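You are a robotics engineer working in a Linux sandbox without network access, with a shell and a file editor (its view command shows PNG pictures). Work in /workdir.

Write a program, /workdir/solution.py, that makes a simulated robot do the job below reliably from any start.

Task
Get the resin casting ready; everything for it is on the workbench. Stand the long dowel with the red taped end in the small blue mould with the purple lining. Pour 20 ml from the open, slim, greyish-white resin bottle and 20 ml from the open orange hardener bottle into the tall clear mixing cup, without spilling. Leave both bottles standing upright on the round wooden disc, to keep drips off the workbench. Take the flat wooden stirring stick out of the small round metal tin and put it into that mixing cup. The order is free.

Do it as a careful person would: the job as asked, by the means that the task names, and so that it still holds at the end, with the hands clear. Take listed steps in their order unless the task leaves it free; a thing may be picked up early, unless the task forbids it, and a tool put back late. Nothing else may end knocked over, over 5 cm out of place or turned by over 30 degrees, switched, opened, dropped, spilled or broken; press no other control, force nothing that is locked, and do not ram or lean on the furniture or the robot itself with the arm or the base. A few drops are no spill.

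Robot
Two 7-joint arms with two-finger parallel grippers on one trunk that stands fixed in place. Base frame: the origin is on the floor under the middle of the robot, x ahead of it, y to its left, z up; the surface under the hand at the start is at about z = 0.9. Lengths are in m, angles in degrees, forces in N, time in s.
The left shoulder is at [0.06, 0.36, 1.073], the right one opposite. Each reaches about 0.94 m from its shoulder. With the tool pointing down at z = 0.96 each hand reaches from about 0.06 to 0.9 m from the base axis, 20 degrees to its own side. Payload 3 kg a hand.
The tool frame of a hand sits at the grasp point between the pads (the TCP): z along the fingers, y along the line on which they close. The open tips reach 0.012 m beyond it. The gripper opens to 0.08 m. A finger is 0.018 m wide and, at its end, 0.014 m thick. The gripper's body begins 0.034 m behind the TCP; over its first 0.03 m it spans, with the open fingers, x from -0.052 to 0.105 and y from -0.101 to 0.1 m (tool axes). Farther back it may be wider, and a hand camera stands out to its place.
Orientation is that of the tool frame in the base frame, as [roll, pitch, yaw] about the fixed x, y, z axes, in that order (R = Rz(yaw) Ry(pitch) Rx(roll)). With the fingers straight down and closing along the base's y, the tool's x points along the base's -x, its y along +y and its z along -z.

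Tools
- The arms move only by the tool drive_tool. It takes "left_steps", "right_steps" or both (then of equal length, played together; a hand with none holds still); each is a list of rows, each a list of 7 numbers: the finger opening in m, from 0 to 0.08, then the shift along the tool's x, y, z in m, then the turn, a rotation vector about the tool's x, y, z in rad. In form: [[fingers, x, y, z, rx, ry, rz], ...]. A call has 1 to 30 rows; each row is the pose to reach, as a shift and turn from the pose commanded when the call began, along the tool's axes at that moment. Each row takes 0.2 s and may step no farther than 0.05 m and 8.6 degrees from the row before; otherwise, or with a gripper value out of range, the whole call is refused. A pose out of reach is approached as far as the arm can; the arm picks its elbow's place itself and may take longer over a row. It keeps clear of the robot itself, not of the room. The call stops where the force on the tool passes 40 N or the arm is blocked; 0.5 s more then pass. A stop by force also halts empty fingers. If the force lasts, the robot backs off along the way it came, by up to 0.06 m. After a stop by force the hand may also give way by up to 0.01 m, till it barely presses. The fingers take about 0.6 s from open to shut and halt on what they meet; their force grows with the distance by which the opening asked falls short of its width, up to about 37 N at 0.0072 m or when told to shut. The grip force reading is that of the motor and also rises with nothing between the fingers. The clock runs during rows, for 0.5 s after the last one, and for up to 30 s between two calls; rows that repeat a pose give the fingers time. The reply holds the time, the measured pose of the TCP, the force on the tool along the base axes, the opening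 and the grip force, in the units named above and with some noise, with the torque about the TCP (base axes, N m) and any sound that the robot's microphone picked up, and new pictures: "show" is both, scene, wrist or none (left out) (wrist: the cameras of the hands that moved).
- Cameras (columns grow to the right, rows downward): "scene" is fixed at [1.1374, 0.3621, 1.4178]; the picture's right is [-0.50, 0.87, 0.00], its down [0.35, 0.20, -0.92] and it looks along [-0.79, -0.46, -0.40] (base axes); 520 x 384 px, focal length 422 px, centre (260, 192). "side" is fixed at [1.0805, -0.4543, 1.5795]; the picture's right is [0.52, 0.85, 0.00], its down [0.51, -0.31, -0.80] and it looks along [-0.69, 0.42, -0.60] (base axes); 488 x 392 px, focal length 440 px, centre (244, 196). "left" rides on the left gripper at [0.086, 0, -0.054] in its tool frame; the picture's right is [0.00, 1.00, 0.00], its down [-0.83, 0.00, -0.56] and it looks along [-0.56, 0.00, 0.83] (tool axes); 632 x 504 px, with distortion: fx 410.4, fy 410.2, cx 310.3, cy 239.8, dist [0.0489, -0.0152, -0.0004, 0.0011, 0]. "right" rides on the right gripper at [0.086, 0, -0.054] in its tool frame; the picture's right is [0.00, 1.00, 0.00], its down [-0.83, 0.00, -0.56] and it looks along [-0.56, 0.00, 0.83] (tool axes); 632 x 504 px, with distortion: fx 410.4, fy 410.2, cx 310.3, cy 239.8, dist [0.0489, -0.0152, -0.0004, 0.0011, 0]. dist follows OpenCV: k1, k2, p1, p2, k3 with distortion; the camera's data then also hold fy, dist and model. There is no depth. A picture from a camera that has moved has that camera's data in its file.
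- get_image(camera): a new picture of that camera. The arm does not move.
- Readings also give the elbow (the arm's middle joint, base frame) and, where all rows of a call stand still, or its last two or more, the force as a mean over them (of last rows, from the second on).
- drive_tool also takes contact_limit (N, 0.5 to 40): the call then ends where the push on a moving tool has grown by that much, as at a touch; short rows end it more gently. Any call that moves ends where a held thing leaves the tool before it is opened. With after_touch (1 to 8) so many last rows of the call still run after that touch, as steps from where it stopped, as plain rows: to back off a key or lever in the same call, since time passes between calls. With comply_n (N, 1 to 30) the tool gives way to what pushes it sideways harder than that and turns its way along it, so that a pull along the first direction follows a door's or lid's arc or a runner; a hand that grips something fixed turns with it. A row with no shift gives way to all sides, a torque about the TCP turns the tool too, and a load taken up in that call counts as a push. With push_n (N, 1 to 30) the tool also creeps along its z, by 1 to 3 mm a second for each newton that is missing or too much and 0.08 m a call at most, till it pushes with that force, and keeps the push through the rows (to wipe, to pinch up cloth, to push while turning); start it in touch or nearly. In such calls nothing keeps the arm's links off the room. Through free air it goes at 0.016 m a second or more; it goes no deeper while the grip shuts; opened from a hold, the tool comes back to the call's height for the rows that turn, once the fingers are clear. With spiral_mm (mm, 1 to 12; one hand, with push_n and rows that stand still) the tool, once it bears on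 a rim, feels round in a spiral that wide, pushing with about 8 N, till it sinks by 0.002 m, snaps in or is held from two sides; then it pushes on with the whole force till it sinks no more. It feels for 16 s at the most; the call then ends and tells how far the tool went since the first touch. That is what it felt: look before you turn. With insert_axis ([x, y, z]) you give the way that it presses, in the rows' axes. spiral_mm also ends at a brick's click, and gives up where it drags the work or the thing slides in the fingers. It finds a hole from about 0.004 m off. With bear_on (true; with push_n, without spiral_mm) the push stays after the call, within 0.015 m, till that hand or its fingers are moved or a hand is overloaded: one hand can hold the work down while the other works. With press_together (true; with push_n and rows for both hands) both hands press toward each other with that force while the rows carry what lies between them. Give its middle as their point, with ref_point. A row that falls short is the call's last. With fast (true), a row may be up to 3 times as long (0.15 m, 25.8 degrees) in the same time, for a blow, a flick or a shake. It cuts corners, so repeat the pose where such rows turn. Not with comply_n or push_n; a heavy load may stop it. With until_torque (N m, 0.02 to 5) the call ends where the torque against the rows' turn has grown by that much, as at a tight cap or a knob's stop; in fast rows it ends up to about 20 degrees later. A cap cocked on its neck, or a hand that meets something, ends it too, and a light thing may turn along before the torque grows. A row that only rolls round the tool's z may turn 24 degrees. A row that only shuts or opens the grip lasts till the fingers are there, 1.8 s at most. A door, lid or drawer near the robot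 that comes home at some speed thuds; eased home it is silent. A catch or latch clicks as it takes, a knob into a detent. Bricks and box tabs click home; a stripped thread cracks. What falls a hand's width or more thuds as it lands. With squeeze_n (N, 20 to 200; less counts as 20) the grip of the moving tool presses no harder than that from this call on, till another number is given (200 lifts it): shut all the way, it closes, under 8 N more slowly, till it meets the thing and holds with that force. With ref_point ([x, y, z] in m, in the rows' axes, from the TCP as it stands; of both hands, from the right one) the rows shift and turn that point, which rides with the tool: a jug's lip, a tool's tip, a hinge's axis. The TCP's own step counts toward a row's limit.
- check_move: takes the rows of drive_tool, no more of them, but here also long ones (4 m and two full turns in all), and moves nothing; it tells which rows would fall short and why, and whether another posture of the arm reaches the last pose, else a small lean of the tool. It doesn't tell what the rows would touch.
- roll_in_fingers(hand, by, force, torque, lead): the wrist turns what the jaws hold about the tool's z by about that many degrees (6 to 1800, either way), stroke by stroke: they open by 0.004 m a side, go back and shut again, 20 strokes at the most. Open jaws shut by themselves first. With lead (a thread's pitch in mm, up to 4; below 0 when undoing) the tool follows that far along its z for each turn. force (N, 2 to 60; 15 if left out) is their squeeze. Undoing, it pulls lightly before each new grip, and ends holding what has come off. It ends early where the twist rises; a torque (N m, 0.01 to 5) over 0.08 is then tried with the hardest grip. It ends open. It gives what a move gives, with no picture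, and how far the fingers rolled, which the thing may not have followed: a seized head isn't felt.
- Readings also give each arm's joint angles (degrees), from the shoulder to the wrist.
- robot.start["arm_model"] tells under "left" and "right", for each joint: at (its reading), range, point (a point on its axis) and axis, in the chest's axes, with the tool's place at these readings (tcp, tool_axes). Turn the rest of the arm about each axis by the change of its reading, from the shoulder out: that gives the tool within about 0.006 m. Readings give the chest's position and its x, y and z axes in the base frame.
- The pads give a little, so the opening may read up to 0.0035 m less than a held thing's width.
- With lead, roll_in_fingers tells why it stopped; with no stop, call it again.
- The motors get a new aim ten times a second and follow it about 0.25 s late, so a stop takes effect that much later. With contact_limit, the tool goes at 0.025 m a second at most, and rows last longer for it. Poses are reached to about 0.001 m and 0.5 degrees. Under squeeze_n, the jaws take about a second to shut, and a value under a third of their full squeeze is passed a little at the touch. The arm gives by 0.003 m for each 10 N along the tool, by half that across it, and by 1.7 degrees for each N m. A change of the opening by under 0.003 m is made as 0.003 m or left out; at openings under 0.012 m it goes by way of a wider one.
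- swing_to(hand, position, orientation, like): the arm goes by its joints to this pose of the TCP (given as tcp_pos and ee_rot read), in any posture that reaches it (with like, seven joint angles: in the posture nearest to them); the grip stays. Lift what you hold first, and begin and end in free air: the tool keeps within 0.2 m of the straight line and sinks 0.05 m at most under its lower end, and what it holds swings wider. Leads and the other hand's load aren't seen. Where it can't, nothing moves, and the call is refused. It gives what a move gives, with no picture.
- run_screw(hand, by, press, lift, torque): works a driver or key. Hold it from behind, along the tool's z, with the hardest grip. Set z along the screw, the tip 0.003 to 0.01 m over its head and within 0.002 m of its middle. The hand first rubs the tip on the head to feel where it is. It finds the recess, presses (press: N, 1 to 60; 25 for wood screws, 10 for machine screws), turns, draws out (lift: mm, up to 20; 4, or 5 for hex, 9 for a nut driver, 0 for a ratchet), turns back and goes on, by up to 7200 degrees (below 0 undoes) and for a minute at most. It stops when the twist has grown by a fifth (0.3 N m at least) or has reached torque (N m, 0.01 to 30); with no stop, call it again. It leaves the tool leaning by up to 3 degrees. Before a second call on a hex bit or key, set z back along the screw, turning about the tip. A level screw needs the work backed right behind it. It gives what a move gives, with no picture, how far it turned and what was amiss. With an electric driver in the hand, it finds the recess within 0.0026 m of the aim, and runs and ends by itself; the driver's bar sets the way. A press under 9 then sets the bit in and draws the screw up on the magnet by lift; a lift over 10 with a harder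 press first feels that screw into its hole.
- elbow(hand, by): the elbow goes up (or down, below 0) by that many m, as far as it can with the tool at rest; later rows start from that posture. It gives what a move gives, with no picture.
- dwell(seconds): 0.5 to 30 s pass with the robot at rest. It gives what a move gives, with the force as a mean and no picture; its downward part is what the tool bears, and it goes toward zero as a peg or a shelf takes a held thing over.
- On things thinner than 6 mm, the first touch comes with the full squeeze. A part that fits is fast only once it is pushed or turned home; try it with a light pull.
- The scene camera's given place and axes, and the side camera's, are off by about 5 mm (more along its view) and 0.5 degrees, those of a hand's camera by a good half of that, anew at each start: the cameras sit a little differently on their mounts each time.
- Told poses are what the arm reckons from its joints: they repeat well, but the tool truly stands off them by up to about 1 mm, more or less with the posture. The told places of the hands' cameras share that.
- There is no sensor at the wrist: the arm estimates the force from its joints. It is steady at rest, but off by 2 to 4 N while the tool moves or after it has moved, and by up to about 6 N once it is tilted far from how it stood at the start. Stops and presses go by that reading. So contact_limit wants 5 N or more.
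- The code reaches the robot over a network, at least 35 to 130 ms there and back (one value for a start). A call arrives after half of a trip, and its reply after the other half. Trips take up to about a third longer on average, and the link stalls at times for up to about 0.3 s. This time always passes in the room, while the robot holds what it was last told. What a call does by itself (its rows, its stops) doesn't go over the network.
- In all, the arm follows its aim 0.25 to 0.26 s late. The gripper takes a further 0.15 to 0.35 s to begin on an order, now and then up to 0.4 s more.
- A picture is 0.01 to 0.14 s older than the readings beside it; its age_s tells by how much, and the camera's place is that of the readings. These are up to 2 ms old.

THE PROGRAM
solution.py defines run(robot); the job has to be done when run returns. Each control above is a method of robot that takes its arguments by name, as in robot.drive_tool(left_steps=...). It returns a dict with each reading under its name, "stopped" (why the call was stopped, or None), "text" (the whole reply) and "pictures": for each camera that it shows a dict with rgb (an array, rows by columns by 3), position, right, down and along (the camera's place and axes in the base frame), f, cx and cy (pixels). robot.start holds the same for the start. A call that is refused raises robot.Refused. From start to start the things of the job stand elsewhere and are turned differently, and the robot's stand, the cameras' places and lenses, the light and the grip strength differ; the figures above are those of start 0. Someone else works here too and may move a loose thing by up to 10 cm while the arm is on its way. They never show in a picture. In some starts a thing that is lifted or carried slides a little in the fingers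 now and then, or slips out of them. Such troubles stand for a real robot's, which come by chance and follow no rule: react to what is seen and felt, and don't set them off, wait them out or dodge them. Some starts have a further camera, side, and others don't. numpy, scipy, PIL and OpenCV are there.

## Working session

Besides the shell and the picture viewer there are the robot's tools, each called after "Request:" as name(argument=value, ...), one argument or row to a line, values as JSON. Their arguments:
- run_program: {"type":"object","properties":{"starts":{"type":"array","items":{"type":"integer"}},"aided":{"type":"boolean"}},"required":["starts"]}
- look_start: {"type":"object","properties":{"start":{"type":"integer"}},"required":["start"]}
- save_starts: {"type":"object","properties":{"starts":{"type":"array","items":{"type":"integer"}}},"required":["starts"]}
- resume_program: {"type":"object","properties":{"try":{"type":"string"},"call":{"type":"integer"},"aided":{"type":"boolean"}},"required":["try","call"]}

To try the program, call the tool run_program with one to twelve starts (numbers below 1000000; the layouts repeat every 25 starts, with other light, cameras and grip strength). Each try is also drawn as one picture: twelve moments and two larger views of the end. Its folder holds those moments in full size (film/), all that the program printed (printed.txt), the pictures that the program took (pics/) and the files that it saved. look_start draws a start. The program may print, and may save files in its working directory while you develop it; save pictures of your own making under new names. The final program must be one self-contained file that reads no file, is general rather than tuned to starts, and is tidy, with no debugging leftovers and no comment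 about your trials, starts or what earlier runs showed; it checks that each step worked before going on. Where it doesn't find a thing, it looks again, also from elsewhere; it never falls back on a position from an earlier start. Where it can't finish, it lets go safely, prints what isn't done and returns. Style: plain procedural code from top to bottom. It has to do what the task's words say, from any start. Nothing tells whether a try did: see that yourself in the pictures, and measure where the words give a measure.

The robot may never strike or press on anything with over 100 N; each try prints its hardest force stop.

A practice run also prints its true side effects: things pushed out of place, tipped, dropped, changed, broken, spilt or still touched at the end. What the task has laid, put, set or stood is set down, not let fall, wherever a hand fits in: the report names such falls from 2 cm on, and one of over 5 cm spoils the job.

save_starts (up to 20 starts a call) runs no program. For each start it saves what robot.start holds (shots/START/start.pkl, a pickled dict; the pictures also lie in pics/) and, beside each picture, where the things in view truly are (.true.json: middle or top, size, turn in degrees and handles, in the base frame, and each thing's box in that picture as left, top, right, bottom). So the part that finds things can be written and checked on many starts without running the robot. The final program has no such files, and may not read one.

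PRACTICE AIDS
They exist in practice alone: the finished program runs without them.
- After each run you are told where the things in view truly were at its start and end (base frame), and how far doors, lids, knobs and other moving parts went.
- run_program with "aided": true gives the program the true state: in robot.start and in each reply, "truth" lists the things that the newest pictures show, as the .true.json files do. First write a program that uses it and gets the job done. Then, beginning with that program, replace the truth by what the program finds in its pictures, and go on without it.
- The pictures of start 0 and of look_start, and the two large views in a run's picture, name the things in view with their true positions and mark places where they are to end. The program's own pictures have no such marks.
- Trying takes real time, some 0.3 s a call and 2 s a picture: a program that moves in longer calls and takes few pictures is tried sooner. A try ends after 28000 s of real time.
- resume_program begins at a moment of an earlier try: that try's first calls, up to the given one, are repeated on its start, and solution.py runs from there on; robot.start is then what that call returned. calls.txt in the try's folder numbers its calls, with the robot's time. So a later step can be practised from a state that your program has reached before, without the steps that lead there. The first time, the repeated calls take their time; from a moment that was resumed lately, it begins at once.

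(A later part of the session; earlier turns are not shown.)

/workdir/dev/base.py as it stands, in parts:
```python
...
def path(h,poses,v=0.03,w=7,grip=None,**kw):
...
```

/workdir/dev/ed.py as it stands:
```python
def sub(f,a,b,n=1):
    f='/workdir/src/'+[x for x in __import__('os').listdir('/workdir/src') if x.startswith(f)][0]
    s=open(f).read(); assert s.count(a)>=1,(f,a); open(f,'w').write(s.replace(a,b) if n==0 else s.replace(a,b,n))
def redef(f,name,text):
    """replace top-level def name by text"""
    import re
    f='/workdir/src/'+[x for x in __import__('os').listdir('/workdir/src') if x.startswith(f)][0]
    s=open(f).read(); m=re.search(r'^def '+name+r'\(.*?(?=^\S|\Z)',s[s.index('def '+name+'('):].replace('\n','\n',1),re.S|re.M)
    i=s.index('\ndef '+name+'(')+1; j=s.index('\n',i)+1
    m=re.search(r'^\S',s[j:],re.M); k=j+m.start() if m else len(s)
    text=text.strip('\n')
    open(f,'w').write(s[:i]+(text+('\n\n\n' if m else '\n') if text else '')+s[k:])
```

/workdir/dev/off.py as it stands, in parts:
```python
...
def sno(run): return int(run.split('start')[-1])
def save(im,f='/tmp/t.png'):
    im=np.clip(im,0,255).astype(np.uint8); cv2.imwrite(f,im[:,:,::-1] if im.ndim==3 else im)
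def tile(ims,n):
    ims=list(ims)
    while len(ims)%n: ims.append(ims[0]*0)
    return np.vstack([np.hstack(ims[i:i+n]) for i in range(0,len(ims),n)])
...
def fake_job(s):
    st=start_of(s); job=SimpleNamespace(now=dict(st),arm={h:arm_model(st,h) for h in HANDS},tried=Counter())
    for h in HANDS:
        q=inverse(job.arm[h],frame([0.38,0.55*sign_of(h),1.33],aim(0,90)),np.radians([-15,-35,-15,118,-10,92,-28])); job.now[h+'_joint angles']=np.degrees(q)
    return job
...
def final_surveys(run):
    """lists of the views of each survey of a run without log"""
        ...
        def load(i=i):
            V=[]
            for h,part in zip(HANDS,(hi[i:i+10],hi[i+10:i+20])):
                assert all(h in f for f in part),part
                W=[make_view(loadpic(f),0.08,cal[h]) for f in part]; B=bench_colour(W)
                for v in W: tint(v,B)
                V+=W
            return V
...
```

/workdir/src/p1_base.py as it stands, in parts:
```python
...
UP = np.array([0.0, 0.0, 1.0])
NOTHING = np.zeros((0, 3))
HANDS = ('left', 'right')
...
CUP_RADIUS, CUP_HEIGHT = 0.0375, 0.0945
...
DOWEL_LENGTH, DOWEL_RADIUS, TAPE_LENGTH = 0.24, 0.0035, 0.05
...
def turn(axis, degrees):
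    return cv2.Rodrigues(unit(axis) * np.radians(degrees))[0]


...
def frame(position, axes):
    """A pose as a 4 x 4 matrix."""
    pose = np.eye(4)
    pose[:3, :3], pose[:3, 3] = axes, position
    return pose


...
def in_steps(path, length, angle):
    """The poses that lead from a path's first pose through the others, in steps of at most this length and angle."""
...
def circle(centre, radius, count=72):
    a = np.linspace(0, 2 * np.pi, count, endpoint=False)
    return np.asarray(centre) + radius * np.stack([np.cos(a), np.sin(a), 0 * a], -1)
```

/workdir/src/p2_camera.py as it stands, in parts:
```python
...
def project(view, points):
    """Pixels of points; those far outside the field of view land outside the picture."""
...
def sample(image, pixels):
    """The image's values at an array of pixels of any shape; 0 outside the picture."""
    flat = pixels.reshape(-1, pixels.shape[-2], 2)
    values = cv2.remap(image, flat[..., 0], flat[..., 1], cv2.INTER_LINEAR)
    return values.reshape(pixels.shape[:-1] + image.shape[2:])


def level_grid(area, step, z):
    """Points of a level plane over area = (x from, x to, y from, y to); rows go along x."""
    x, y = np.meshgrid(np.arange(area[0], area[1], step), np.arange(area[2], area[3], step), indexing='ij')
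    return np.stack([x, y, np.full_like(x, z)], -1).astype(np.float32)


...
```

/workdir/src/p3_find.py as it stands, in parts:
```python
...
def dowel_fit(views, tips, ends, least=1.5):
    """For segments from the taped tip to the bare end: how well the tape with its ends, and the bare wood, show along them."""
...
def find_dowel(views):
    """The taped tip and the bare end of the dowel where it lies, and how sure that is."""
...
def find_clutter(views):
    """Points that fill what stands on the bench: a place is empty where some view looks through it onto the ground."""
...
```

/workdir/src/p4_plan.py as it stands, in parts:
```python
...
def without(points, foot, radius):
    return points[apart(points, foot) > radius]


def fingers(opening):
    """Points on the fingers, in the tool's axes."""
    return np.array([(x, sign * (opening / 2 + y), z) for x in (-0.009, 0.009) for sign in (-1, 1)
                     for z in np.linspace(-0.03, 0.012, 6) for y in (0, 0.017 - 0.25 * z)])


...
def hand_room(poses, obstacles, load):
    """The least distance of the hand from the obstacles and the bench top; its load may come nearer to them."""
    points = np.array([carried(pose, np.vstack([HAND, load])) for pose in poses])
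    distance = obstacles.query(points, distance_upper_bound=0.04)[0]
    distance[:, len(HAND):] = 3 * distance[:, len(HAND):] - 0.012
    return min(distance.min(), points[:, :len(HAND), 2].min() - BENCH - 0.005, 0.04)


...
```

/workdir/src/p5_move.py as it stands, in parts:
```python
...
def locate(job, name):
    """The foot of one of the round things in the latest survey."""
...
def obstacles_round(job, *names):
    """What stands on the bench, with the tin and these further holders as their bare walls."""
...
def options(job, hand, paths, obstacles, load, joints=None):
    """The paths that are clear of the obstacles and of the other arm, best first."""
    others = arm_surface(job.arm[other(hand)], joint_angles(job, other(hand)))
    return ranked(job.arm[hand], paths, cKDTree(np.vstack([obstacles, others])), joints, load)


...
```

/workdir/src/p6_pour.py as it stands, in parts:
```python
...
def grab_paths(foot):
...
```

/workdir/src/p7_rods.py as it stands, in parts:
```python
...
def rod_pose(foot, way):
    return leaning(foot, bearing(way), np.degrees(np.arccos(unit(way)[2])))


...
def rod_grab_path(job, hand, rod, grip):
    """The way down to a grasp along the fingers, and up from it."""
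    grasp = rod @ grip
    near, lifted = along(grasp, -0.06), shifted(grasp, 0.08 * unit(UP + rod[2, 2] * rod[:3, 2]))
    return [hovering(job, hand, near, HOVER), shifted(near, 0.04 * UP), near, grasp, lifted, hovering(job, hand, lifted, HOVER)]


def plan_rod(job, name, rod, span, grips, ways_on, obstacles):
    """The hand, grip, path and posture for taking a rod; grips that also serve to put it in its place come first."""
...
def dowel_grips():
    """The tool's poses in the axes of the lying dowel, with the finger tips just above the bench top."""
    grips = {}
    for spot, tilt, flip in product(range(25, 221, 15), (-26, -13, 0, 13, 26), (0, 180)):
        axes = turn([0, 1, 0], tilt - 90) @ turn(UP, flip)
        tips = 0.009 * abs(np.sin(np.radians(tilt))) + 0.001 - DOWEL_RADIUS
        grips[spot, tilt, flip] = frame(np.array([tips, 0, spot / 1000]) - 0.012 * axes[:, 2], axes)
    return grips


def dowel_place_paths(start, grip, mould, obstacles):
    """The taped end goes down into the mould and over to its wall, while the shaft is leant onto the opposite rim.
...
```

View /tmp/t.png

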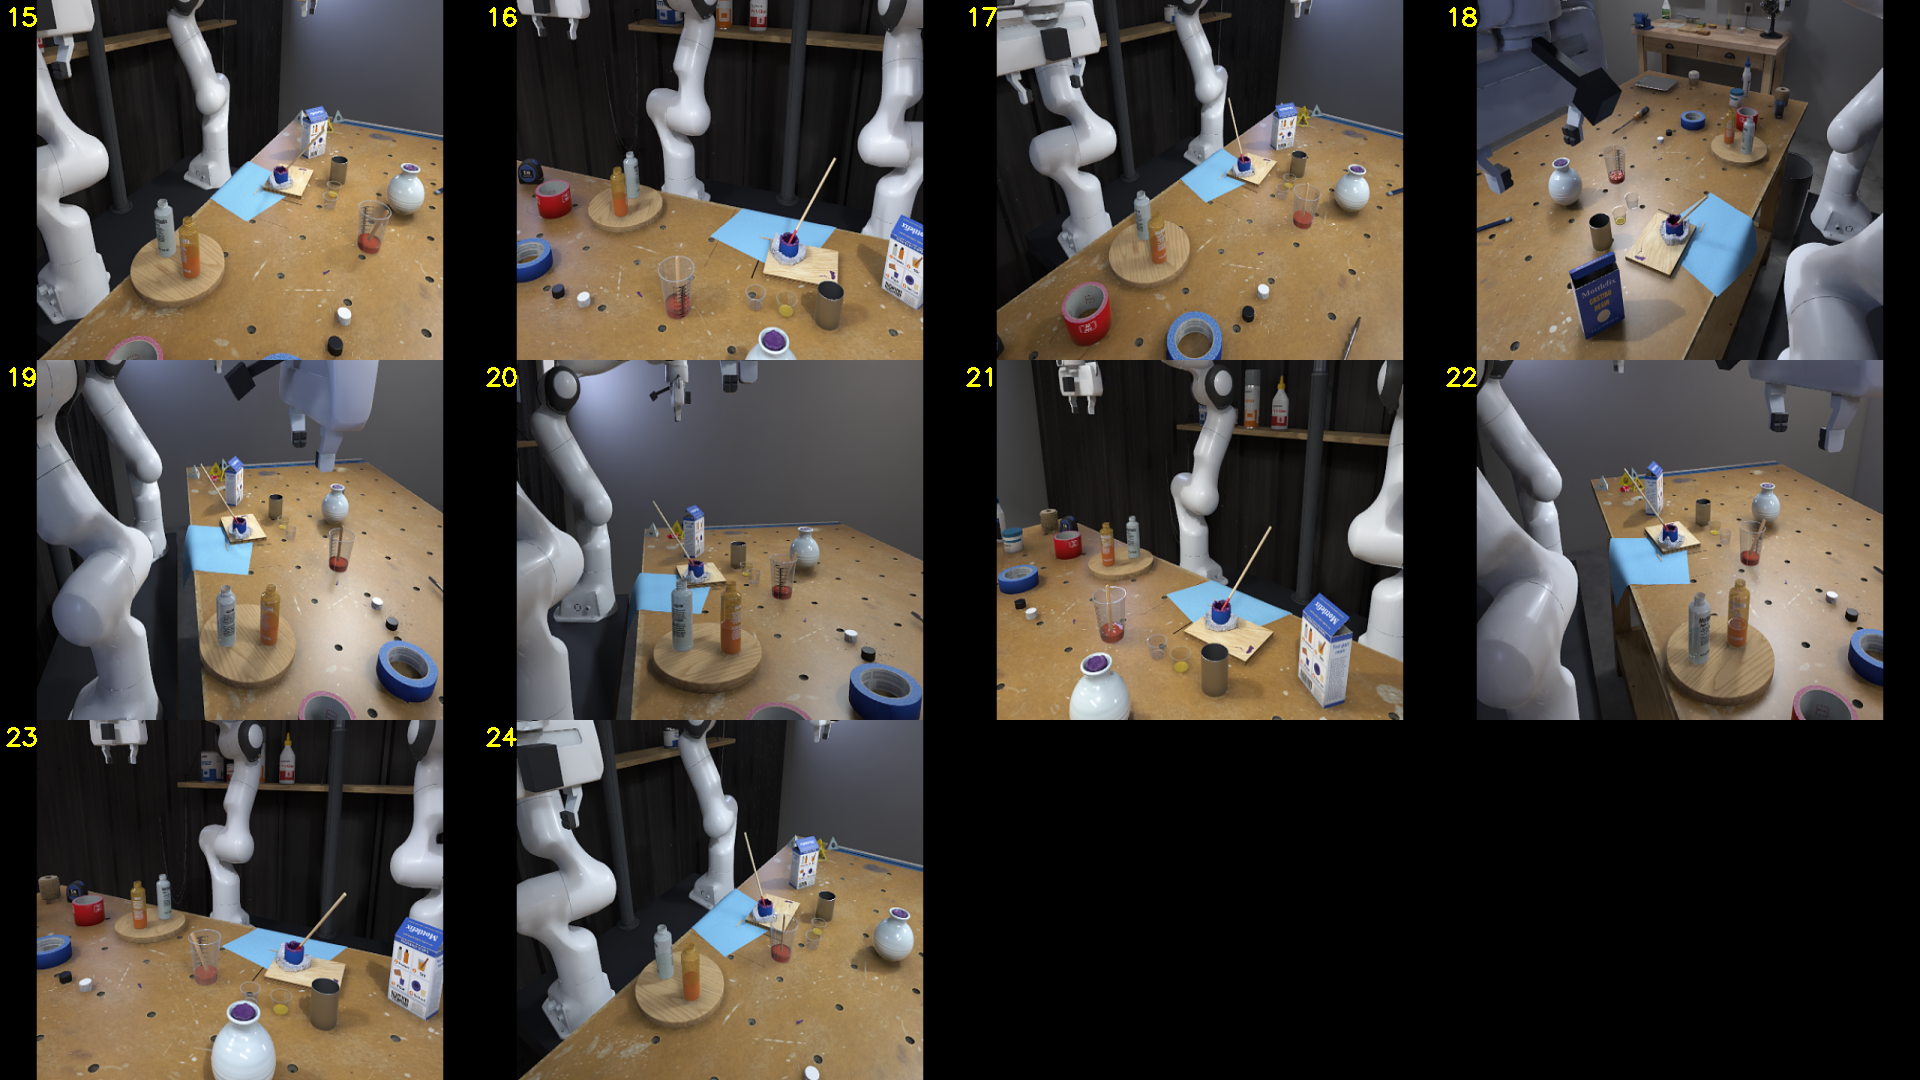

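```bash
cd /workdir && echo "def dev_error(*a): return ''" >> dev/off.py && python3 /tmp/a.py
```

```text
6
0 [0.658 0.243 0.903] [0.418 0.256 0.903] 0.57 [(np.float64(5.3), (130, 13, 180)), (np.float64(5.3), (130, 13, 0)), (np.float64(3.9), (25, 26, 0)), (np.float64(3.5), (25, 26, 180)), (np.float64(3.2), (145, 26, 180)), (np.float64(3.2), (145, 26, 0))]
1 [0.657 0.244 0.903] [0.417 0.247 0.903] 0.56 [(np.float64(3.8), (25, 26, 0)), (np.float64(3.6), (85, 0, 180)), (np.float64(3.6), (85, 0, 0)), (np.float64(3.6), (70, -13, 180)), (np.float64(3.6), (70, -13, 0)), (np.float64(3.5), (25, 26, 180))]
2 [0.657 0.243 0.903] [0.417 0.248 0.903] 0.56 [(np.float64(3.8), (70, -13, 180)), (np.float64(3.8), (70, -13, 0)), (np.float64(3.6), (40, -13, 180)), (np.float64(3.6), (40, -13, 0)), (np.float64(3.5), (115, 0, 180)), (np.float64(3.5), (115, 0, 0))]
3 [0.657 0.243 0.904] [0.418 0.256 0.904] 0.63 [(np.float64(5.4), (130, 13, 180)), (np.float64(5.4), (130, 13, 0)), (np.float64(4.0), (100, 13, 180)), (np.float64(4.0), (100, 13, 0)), (np.float64(3.7), (70, -13, 180)), (np.float64(3.7), (70, -13, 0))]
4 [0.658 0.243 0.904] [0.418 0.256 0.904] 0.63 [(np.float64(6.5), (130, 13, 180)), (np.float64(6.5), (130, 13, 0)), (np.float64(3.9), (100, 13, 180)), (np.float64(3.9), (100, 13, 0)), (np.float64(3.7), (70, -13, 180)), (np.float64(3.7), (70, -13, 0))]
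```

View /tmp/t.png

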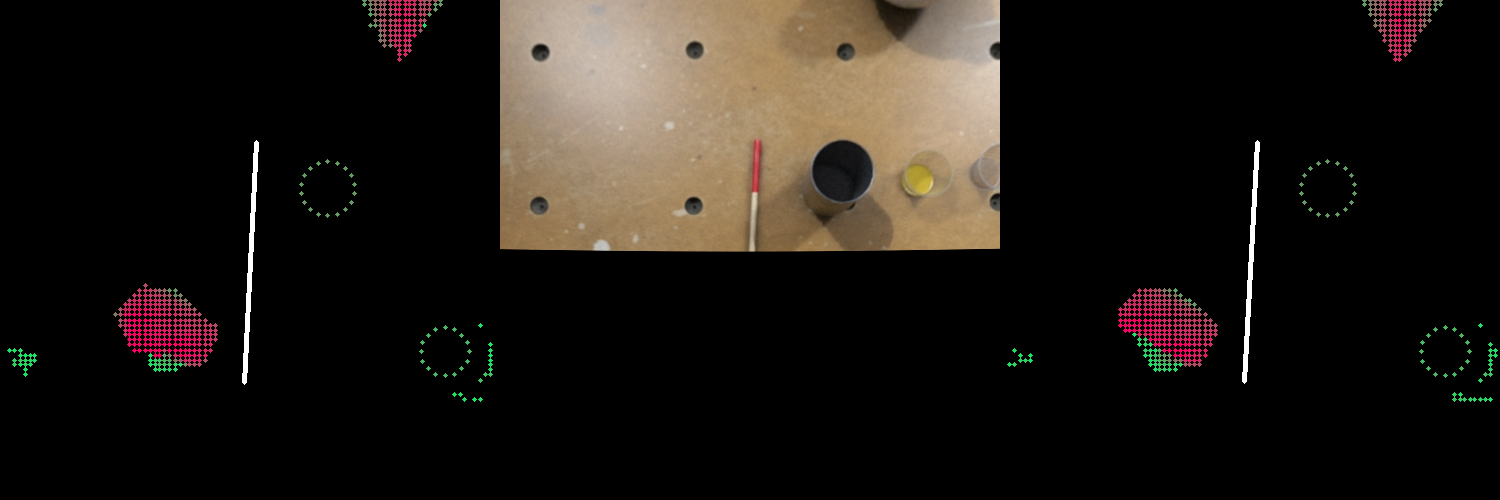

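```bash
cd /workdir && cat > /tmp/a.py <<'E'
exec(open('/workdir/dev/off.py').read())
job=fake_job(0)
def grips_of(spots,tilts):
    grips = {}
    for spot, tilt, flip in product(spots,tilts,(0, 180)):
        axes = turn([0, 1, 0], tilt - 90) @ turn(UP, flip)
        tips = 0.009 * abs(np.sin(np.radians(tilt))) + 0.001 - DOWEL_RADIUS
        grips[spot, tilt, flip] = frame(np.array([tips, 0, spot / 1000]) - 0.012 * axes[:, 2], axes)
    return grips
G=grips_of(range(10,231,5),range(-52,53,13))
for k in (0,1,3,4):
    tip,end,ob,found=pickle.load(open(f'/tmp/s23_{k}.pkl','rb')); d=rod_pose(tip,end-tip); tree=cKDTree(ob)
    res=[(round(float(hand_room(in_steps(rod_grab_path(job,'left',d,g),0.03,12),tree,NOTHING)*1000),1),key) for key,g in G.items()]
    ok={key:G[key] for r,key in res if r>=6}
    print(k,[(r,key) for r,key in sorted(res)[::-1] if r>5.5 and key[2]==0])
    for h in HANDS:
        F=options(job,h,{key:rod_grab_path(job,h,d,g) for key,g in ok.items()},ob,NOTHING); best={}
        for m,key,q in F: best.setdefault(key,round(float(m),2))
        print('   ',h,list(best.items())[:8])
E
python3 /tmp/a.py
cat > /tmp/b.py <<'E'
exec(open('/workdir/dev/off.py').read())
S=final_surveys('025_start23'); V=S[1](); ims=[]
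tip=np.array([0.658,0.243,0.9035])
ys=np.arange(0.240,0.266,0.002); ends=np.array([[0.418,y,0.9035] for y in ys]); t,w=dowel_fit(V,np.tile(tip,(len(ys),1)),ends); print(ys,t.round(2),w.round(2),sep='\n')
G=level_grid((0.40,0.68,0.22,0.28),0.0005,0.9035)
for v in V:
    p=project(v,G)
    if sample(v['free'],p).mean()>0.2: ims.append(sample(v['rgb'],p))
save(np.hstack(ims))
E
python3 /tmp/b.py
```

```text
0 [(9.8, (125, 13, 0)), (9.0, (15, 39, 0)), (9.0, (10, 39, 0)), (8.0, (140, 26, 0)), (7.1, (120, 13, 0))]
    left [((125, 13, 0), 0.28), ((125, 13, 180), 0.28), ((140, 26, 0), 0.24), ((120, 13, 0), 0.22), ((120, 13, 180), 0.21)]
    right [((230, -39, 180), 0.27), ((225, -39, 180), 0.24)]
1 [(9.0, (15, 39, 0)), (9.0, (10, 39, 0)), (7.2, (125, 13, 0)), (6.8, (20, 39, 0))]
    left [((125, 13, 0), 0.22), ((125, 13, 180), 0.21)]
    right [((230, -39, 180), 0.28), ((225, -39, 180), 0.28)]
3 [(9.8, (125, 13, 0)), (9.0, (15, 39, 0)), (9.0, (10, 39, 0)), (7.9, (140, 26, 0)), (6.9, (120, 13, 0))]
    left [((125, 13, 0), 0.29), ((125, 13, 180), 0.28), ((140, 26, 0), 0.24), ((120, 13, 0), 0.21), ((120, 13, 180), 0.2)]
    right [((230, -39, 180), 0.27), ((225, -39, 180), 0.22)]
4 [(10.0, (125, 13, 0)), (9.0, (15, 39, 0)), (9.0, (10, 39, 0)), (7.5, (140, 26, 0)), (6.5, (130, 13, 0)), (6.5, (120, 13, 0))]
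    left [((125, 13, 180), 0.31), ((125, 13, 0), 0.29), ((140, 26, 0), 0.23), ((120, 13, 0), 0.2), ((130, 13, 0), 0.2), ((120, 13, 180), 0.19), ((130, 13, 180), 0.19)]
    right [((230, -39, 180), 0.27), ((225, -39, 180), 0.2)]
[0.24  0.242 0.244 0.246 0.248 0.25  0.252 0.254 0.256 0.258 0.26  0.262 0.264 0.266]
[0.52 0.53 0.54 0.54 0.55 0.55 0.55 0.55 0.56 0.56 0.55 0.54 0.52 0.48]
[0.46 0.51 0.55 0.66 0.7  0.61 0.59 0.69 0.71 0.63 0.57 0.51 0.48 0.48]
```

View /tmp/t.png

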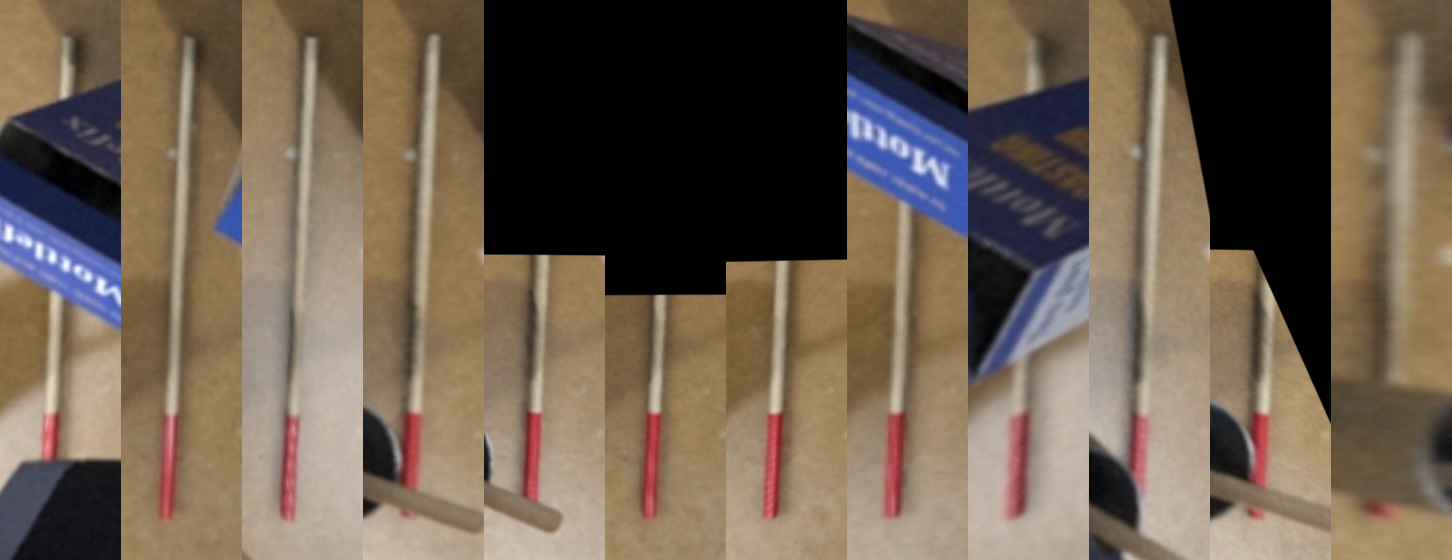

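```bash
cd /workdir && python3 - <<'E'
import sys; sys.path.insert(0,'/workdir/dev')
from ed import *
sub('p7','product(range(25, 221, 15),','product(range(25, 221, 5),')
E
ls runs | grep -E "^0(13|14|16|17|18|20|25)_" | tr '\n' ' '
cat > dev/margins.py <<'E'
exec(open('/workdir/dev/off.py').read())
cv2.setNumThreads(1)
LOG=[]
def note(job,*a): LOG.append(a)
for run in sys.argv[1:]:
    S=final_surveys(run); job=fake_job(0); job.seen={}; out=[]
    def use(k): job.views=S[k](); job.clutter=find_clutter(job.views); job.found={}; job.rods={}
    use(0); t=time.time(); C=job.clutter
    for name in('resin','hardener'):
        foot=locate(job,name); C=job.clutter=without(C,foot,0.045); paths=grab_paths(foot)
        F=options(job,'right',paths,obstacles_round(job,'cup'),fingers(0.08)); out.append(f'{name[:3]} {len(set(f[1] for f in F))} {F[0][0] if F else 0:.2f}')
    job.rods['stick']=circle(locate(job,'cup')+0.106*UP,CUP_RADIUS)
    tip,end,sc=find_dowel(job.views); ob=obstacles_round(job,'cup','mould'); LOG.clear(); t=time.time()
    try: plan_rod(job,'dowel',rod_pose(tip,end-tip),(0.06,DOWEL_LENGTH),dowel_grips(),lambda a,g:dowel_place_paths(a,g,job.found['mould'],ob),ob)
    except Trouble: pass
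    print(sno(run)%25,*out,'dowel',round(sc,2),*LOG[0][1:],LOG[1][3],round(time.time()-t),'s',flush=True)
E
export OMP_NUM_THREADS=1 OPENBLAS_NUM_THREADS=1
nohup python3 dev/margins.py 025_start23 018_start15 018_start16 018_start17 018_start18 018_start19 025_start20 025_start21 025_start22 025_start24 017_start1002 017_start2009 > /tmp/m1.txt 2>&1 &
sleep 2; echo
```

```text
013_start37 013_start38 013_start39 013_start50 013_start54 013_start58 013_start59 013_start60 014_start51 014_start52 014_start53 014_start55 014_start56 014_start57 014_start61 014_start62 016_start63 016_start64 016_start75 016_start77 016_start78 016_start83 017_start1002 017_start2009 017_start3014 017_start4001 017_start5004 017_start6006 017_start7011 017_start8013 018_start15 018_start16 018_start17 018_start18 018_start19 020_start15 020_start19 020_start41 020_start42 025_start20 025_start21 025_start22 025_start23 025_start24 
```

```bash
cd /workdir && export OMP_NUM_THREADS=1 OPENBLAS_NUM_THREADS=1
nohup python3 dev/margins.py 013_start50 017_start4001 014_start53 017_start5004 014_start55 017_start6006 014_start57 013_start58 013_start60 017_start7011 014_start62 017_start8013 017_start3014 > /tmp/m2.txt 2>&1 &
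sleep 570; cat /tmp/m1.txt /tmp/m2.txt
```

```text
23 res 8 0.74 har 8 0.92 dowel 0.57 15 [(0.26, ('left', (125, 13, 0)))] direct 4 [(0.26, ('left', (125, 13, 0)))] 5 s
15 res 13 0.84 har 11 0.92 dowel 0.87 121 [(0.48, ('left', (35, 13, 0)))] direct 0 [(0.48, ('left', (35, 13, 0)))] 7 s
16 res 16 0.70 har 7 0.51 dowel 0.68 184 [(0.66, ('right', (170, -13, 180)))] direct 4 [(0.66, ('right', (170, -13, 180)))] 12 s
17 res 10 0.83 har 14 0.75 dowel 0.84 44 [(0.28, ('left', (220, -26, 180)))] direct 4 [(0.28, ('left', (220, -26, 180)))] 10 s
18 res 11 0.87 har 8 0.86 dowel 0.7 260 [(0.58, ('right', (210, 0, 0)))] direct 4 [(0.58, ('right', (210, 0, 0)))] 16 s
19 res 12 0.81 har 7 0.52 dowel 0.71 167 [(0.64, ('right', (170, -13, 180)))] direct 4 [(0.64, ('right', (170, -13, 180)))] 12 s
20 res 12 0.79 har 9 0.92 dowel 0.66 178 [(0.65, ('right', (170, -13, 180)))] direct 4 [(0.65, ('right', (170, -13, 180)))] 16 s
21 res 8 0.78 har 6 0.82 dowel 0.73 241 [(0.72, ('right', (185, -13, 180)))] direct 4 [(0.72, ('right', (185, -13, 180)))] 20 s
22 res 10 0.76 har 4 0.52 dowel 0.74 260 [(0.57, ('right', (210, 0, 0)))] direct 4 [(0.57, ('right', (210, 0, 0)))] 18 s
24 res 9 0.93 har 10 0.73 dowel 0.72 181 [(0.71, ('right', (170, -13, 180)))] direct 4 [(0.71, ('right', (170, -13, 180)))] 14 s
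2 res 7 0.77 har 10 0.91 dowel 0.81 31 [(0.12, ('left', (55, -26, 180)))] direct 4 [(0.11, ('left', (95, -13, 180)))] 27 s
0 res 10 0.84 har 10 0.72 dowel 0.68 189 [(0.68, ('right', (170, -13, 180)))] direct 4 [(0.68, ('right', (170, -13, 180)))] 13 s
1 res 14 0.77 har 9 0.90 dowel 0.77 252 [(0.58, ('right', (210, 0, 0)))] direct 4 [(0.58, ('right', (210, 0, 0)))] 14 s
3 res 13 0.87 har 11 0.77 dowel 0.75 52 [(0.37, ('left', (210, -26, 180)))] direct 4 [(0.37, ('left', (210, -26, 180)))] 8 s
4 res 9 0.81 har 7 0.84 dowel 0.71 160 [(0.55, ('left', (220, 0, 0)))] direct 4 [(0.55, ('left', (220, 0, 0)))] 14 s
5 res 14 0.76 har 2 0.41 dowel 0.67 172 [(0.65, ('right', (170, -13, 180)))] direct 4 [(0.65, ('right', (170, -13, 180)))] 13 s
6 res 10 0.83 har 7 0.83 dowel 0.71 247 [(0.57, ('right', (215, 0, 0)))] direct 4 [(0.57, ('right', (215, 0, 0)))] 19 s
7 res 14 0.88 har 12 0.93 dowel 0.69 178 [(0.65, ('right', (165, -13, 180)))] direct 4 [(0.65, ('right', (165, -13, 180)))] 13 s
8 res 8 0.63 har 8 0.81 dowel 0.71 312 [(0.67, ('right', (170, -13, 180)))] direct 4 [(0.67, ('right', (170, -13, 180)))] 22 s
10 res 12 0.78 har 10 0.72 dowel 0.68 54 [(0.46, ('right', (190, -13, 0)))] direct 4 [(0.46, ('right', (190, -13, 0)))] 10 s
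11 res 11 0.72 har 8 0.76 dowel 0.78 393 [(0.67, ('right', (80, 13, 0)))] direct 6 [(0.62, ('right', (150, 26, 0)))] 22 s
```

```bash
sleep 500; cat /tmp/m1.txt /tmp/m2.txt | cut -c1-200; pgrep -f margins.py | wc -l
```

```text
23 res 8 0.74 har 8 0.92 dowel 0.57 15 [(0.26, ('left', (125, 13, 0)))] direct 4 [(0.26, ('left', (125, 13, 0)))] 5 s
15 res 13 0.84 har 11 0.92 dowel 0.87 121 [(0.48, ('left', (35, 13, 0)))] direct 0 [(0.48, ('left', (35, 13, 0)))] 7 s
16 res 16 0.70 har 7 0.51 dowel 0.68 184 [(0.66, ('right', (170, -13, 180)))] direct 4 [(0.66, ('right', (170, -13, 180)))] 12 s
17 res 10 0.83 har 14 0.75 dowel 0.84 44 [(0.28, ('left', (220, -26, 180)))] direct 4 [(0.28, ('left', (220, -26, 180)))] 10 s
18 res 11 0.87 har 8 0.86 dowel 0.7 260 [(0.58, ('right', (210, 0, 0)))] direct 4 [(0.58, ('right', (210, 0, 0)))] 16 s
19 res 12 0.81 har 7 0.52 dowel 0.71 167 [(0.64, ('right', (170, -13, 180)))] direct 4 [(0.64, ('right', (170, -13, 180)))] 12 s
20 res 12 0.79 har 9 0.92 dowel 0.66 178 [(0.65, ('right', (170, -13, 180)))] direct 4 [(0.65, ('right', (170, -13, 180)))] 16 s
21 res 8 0.78 har 6 0.82 dowel 0.73 241 [(0.72, ('right', (185, -13, 180)))] direct 4 [(0.72, ('right', (185, -13, 180)))] 20 s
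22 res 10 0.76 har 4 0.52 dowel 0.74 260 [(0.57, ('right', (210, 0, 0)))] direct 4 [(0.57, ('right', (210, 0, 0)))] 18 s
24 res 9 0.93 har 10 0.73 dowel 0.72 181 [(0.71, ('right', (170, -13, 180)))] direct 4 [(0.71, ('right', (170, -13, 180)))] 14 s
2 res 7 0.77 har 10 0.91 dowel 0.81 31 [(0.12, ('left', (55, -26, 180)))] direct 4 [(0.11, ('left', (95, -13, 180)))] 27 s
9 res 13 0.87 har 16 0.89 dowel 0.84 112 [(0.44, ('right', (35, 13, 180)))] direct 0 [(0.44, ('right', (35, 13, 180)))] 12 s
0 res 10 0.84 har 10 0.72 dowel 0.68 189 [(0.68, ('right', (170, -13, 180)))] direct 4 [(0.68, ('right', (170, -13, 180)))] 13 s
1 res 14 0.77 har 9 0.90 dowel 0.77 252 [(0.58, ('right', (210, 0, 0)))] direct 4 [(0.58, ('right', (210, 0, 0)))] 14 s
3 res 13 0.87 har 11 0.77 dowel 0.75 52 [(0.37, ('left', (210, -26, 180)))] direct 4 [(0.37, ('left', (210, -26, 180)))] 8 s
4 res 9 0.81 har 7 0.84 dowel 0.71 160 [(0.55, ('left', (220, 0, 0)))] direct 4 [(0.55, ('left', (220, 0, 0)))] 14 s
5 res 14 0.76 har 2 0.41 dowel 0.67 172 [(0.65, ('right', (170, -13, 180)))] direct 4 [(0.65, ('right', (170, -13, 180)))] 13 s
6 res 10 0.83 har 7 0.83 dowel 0.71 247 [(0.57, ('right', (215, 0, 0)))] direct 4 [(0.57, ('right', (215, 0, 0)))] 19 s
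7 res 14 0.88 har 12 0.93 dowel 0.69 178 [(0.65, ('right', (165, -13, 180)))] direct 4 [(0.65, ('right', (165, -13, 180)))] 13 s
8 res 8 0.63 har 8 0.81 dowel 0.71 312 [(0.67, ('right', (170, -13, 180)))] direct 4 [(0.67, ('right', (170, -13, 180)))] 22 s
10 res 12 0.78 har 10 0.72 dowel 0.68 54 [(0.46, ('right', (190, -13, 0)))] direct 4 [(0.46, ('right', (190, -13, 0)))] 10 s
11 res 11 0.72 har 8 0.76 dowel 0.78 393 [(0.67, ('right', (80, 13, 0)))] direct 6 [(0.62, ('right', (150, 26, 0)))] 22 s
12 res 14 0.89 har 9 0.92 dowel 0.75 238 [(0.72, ('right', (185, -13, 180)))] direct 4 [(0.72, ('right', (185, -13, 180)))] 21 s
13 res 11 0.81 har 13 0.80 dowel 0.79 26 [(0.18, ('left', (180, 26, 0)))] direct 4 [(0.18, ('left', (180, 26, 0)))] 18 s
14 res 13 0.72 har 5 0.51 dowel 0.84 224 [(0.62, ('left', (205, -13, 180)))] direct 4 [(0.62, ('left', (205, -13, 180)))] 13 s
0
```

```bash
cd /workdir && grep -h "\] gap " runs/01[3-7]_*/dev.txt runs/020_*/dev.txt | awk '{print $4}' | sort -n | uniq -c | tr '\n' ';'; echo; for k in "stick in tin" "dowel in mould" "near dowel" "near tin" "near resin" "near hardener" "in hand" ; do echo -n "$k: "; grep -h "s\] $k" runs/014_*/dev.txt runs/017_*/dev.txt runs/020_*/dev.txt | sed "s/.*$k //" | awk '{print $1}' | sort -n | awk '{a[NR]=$1} END{for(i=1;i<=4;i++)printf a[i]" "; printf "... median "a[int(NR/2)]" n "NR"\n"}'; done;  grep -h "s\] stick in tin" runs/014_*/dev.txt runs/017_*/dev.txt runs/020_*/dev.txt | sed "s/.*in tin //" | awk '{print $1}' | sort -n | awk '$1<0.5{lo=$1} $1>=0.5&&!hi{hi=$1} END{print "empty max",lo,"with stick min",hi}'; for k in resin hardener; do grep -h "on disc $k" runs/014_*/dev.txt runs/017_*/dev.txt runs/020_*/dev.txt | awk '{ if($7<0.089){ if($6>0.33){if(!m||$6<m)m=$6} else if($6>x)x=$6} } END{print "on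 disc min",m,"false max",x}'; done; grep -h "s\] locate" runs/014_*/dev.txt runs/017_*/dev.txt runs/020_*/dev.txt | sed 's/\[[^]]*\]//g' | awk '{if(!($2 in m)||$3<m[$2])m[$2]=$3} END{for(k in m)printf k" "m[k]"; "}'
```

```text
      1 0.001;      3 0.0011;      5 0.0012;     12 0.0013;     10 0.0014;      5 0.0015;      1 0.0016;      1 0.0017;      1 0.0051;      2 0.0052;     11 0.0053;      9 0.0054;     10 0.0055;      5 0.0056;      3 0.0057;
stick in tin: 0.21 0.22 0.22 0.22 ... median 0.71 n 112
dowel in mould: 0.77 0.79 0.8 0.81 ... median 0.87 n 21
near dowel: 0.71 0.77 0.86 0.87 ... median 1.0 n 24
near tin: 0.49 0.49 0.51 0.54 ... median 0.66 n 23
near resin: 0.78 0.79 0.8 0.8 ... median 0.96 n 48
near hardener: 0.83 0.89 0.89 0.89 ... median 1.0 n 42
in hand: 0.74 0.79 0.86 0.86 ... median 0.89 n 21
empty max 0.37 with stick min 0.69
on disc min 0.54 false max 
on disc min 0.43 false max 
tin 0.49; hardener 0.78; mould 0.64; cup 0.94; resin 0.72; disc 0.63; 
```

```bash
cd /workdir; ls; ls dev | head -50; cat dev/build.sh; wc -l solution.py src/*
```

```text
crops.py
dev
lay.py
mont.py
pics
runs
shots
solution.py
src
src_old1
src_old2
start0
base.py
build.sh
cache_007_start3left.pkl
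cache_007_start3right.pkl
cache_008_start10left.pkl
cache_008_start10right.pkl
cache_008_start11left.pkl
cache_008_start11right.pkl
cache_008_start13left.pkl
cache_008_start13right.pkl
cache_008_start14left.pkl
cache_008_start14right.pkl
cache_008_start1left.pkl
cache_008_start1right.pkl
cache_008_start4left.pkl
cache_008_start4right.pkl
cache_008_start5left.pkl
cache_008_start5right.pkl
cache_008_start6left.pkl
cache_008_start6right.pkl
cache_008_start8left.pkl
cache_008_start8right.pkl
cache_008_start9left.pkl
cache_008_start9right.pkl
cache_010_start2left.pkl
cache_010_start2right.pkl
cache_010_start7left.pkl
cache_010_start7right.pkl
cache_013_start50left.pkl
cache_013_start50right.pkl
cache_013_start58left.pkl
cache_013_start58right.pkl
cache_013_start60left.pkl
cache_013_start60right.pkl
cache_014_start53left.pkl
cache_014_start53right.pkl
cache_014_start55left.pkl
cache_014_start55right.pkl
cache_014_start57left.pkl
cache_014_start57right.pkl
cache_014_start62left.pkl
cache_014_start62right.pkl
cache_017_start1002left.pkl
cache_017_start1002right.pkl
cache_017_start2009left.pkl
cache_017_start2009right.pkl
cache_017_start3014left.pkl
cache_017_start3014right.pkl
cache_017_start4001left.pkl
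cache_017_start4001right.pkl
#!/bin/bash
# usage: build.sh final | build.sh dev [extra files]
cd /workdir
if [ "$1" = final ]; then cat src/p*.py | sed '/^ *#DEV/,/^ *#END/d' | python3 -c "
import sys,re
sys.stdout.write(re.sub(r'\n+(# -{20,} )', r'\n\n\n\1', sys.stdin.read()))" > solution.py
else shift; cat src/p*.py dev/hooks.py "$@" > solution.py; fi
python3 -c "import ast;ast.parse(open('solution.py').read())" && wc -l solution.py
  1635 solution.py
   136 src/p1_base.py
   151 src/p2_camera.py
   300 src/p3_find.py
   138 src/p4_plan.py
   254 src/p5_move.py
   389 src/p6_pour.py
   319 src/p7_rods.py
    60 src/p8_job.py
  3382 total
```

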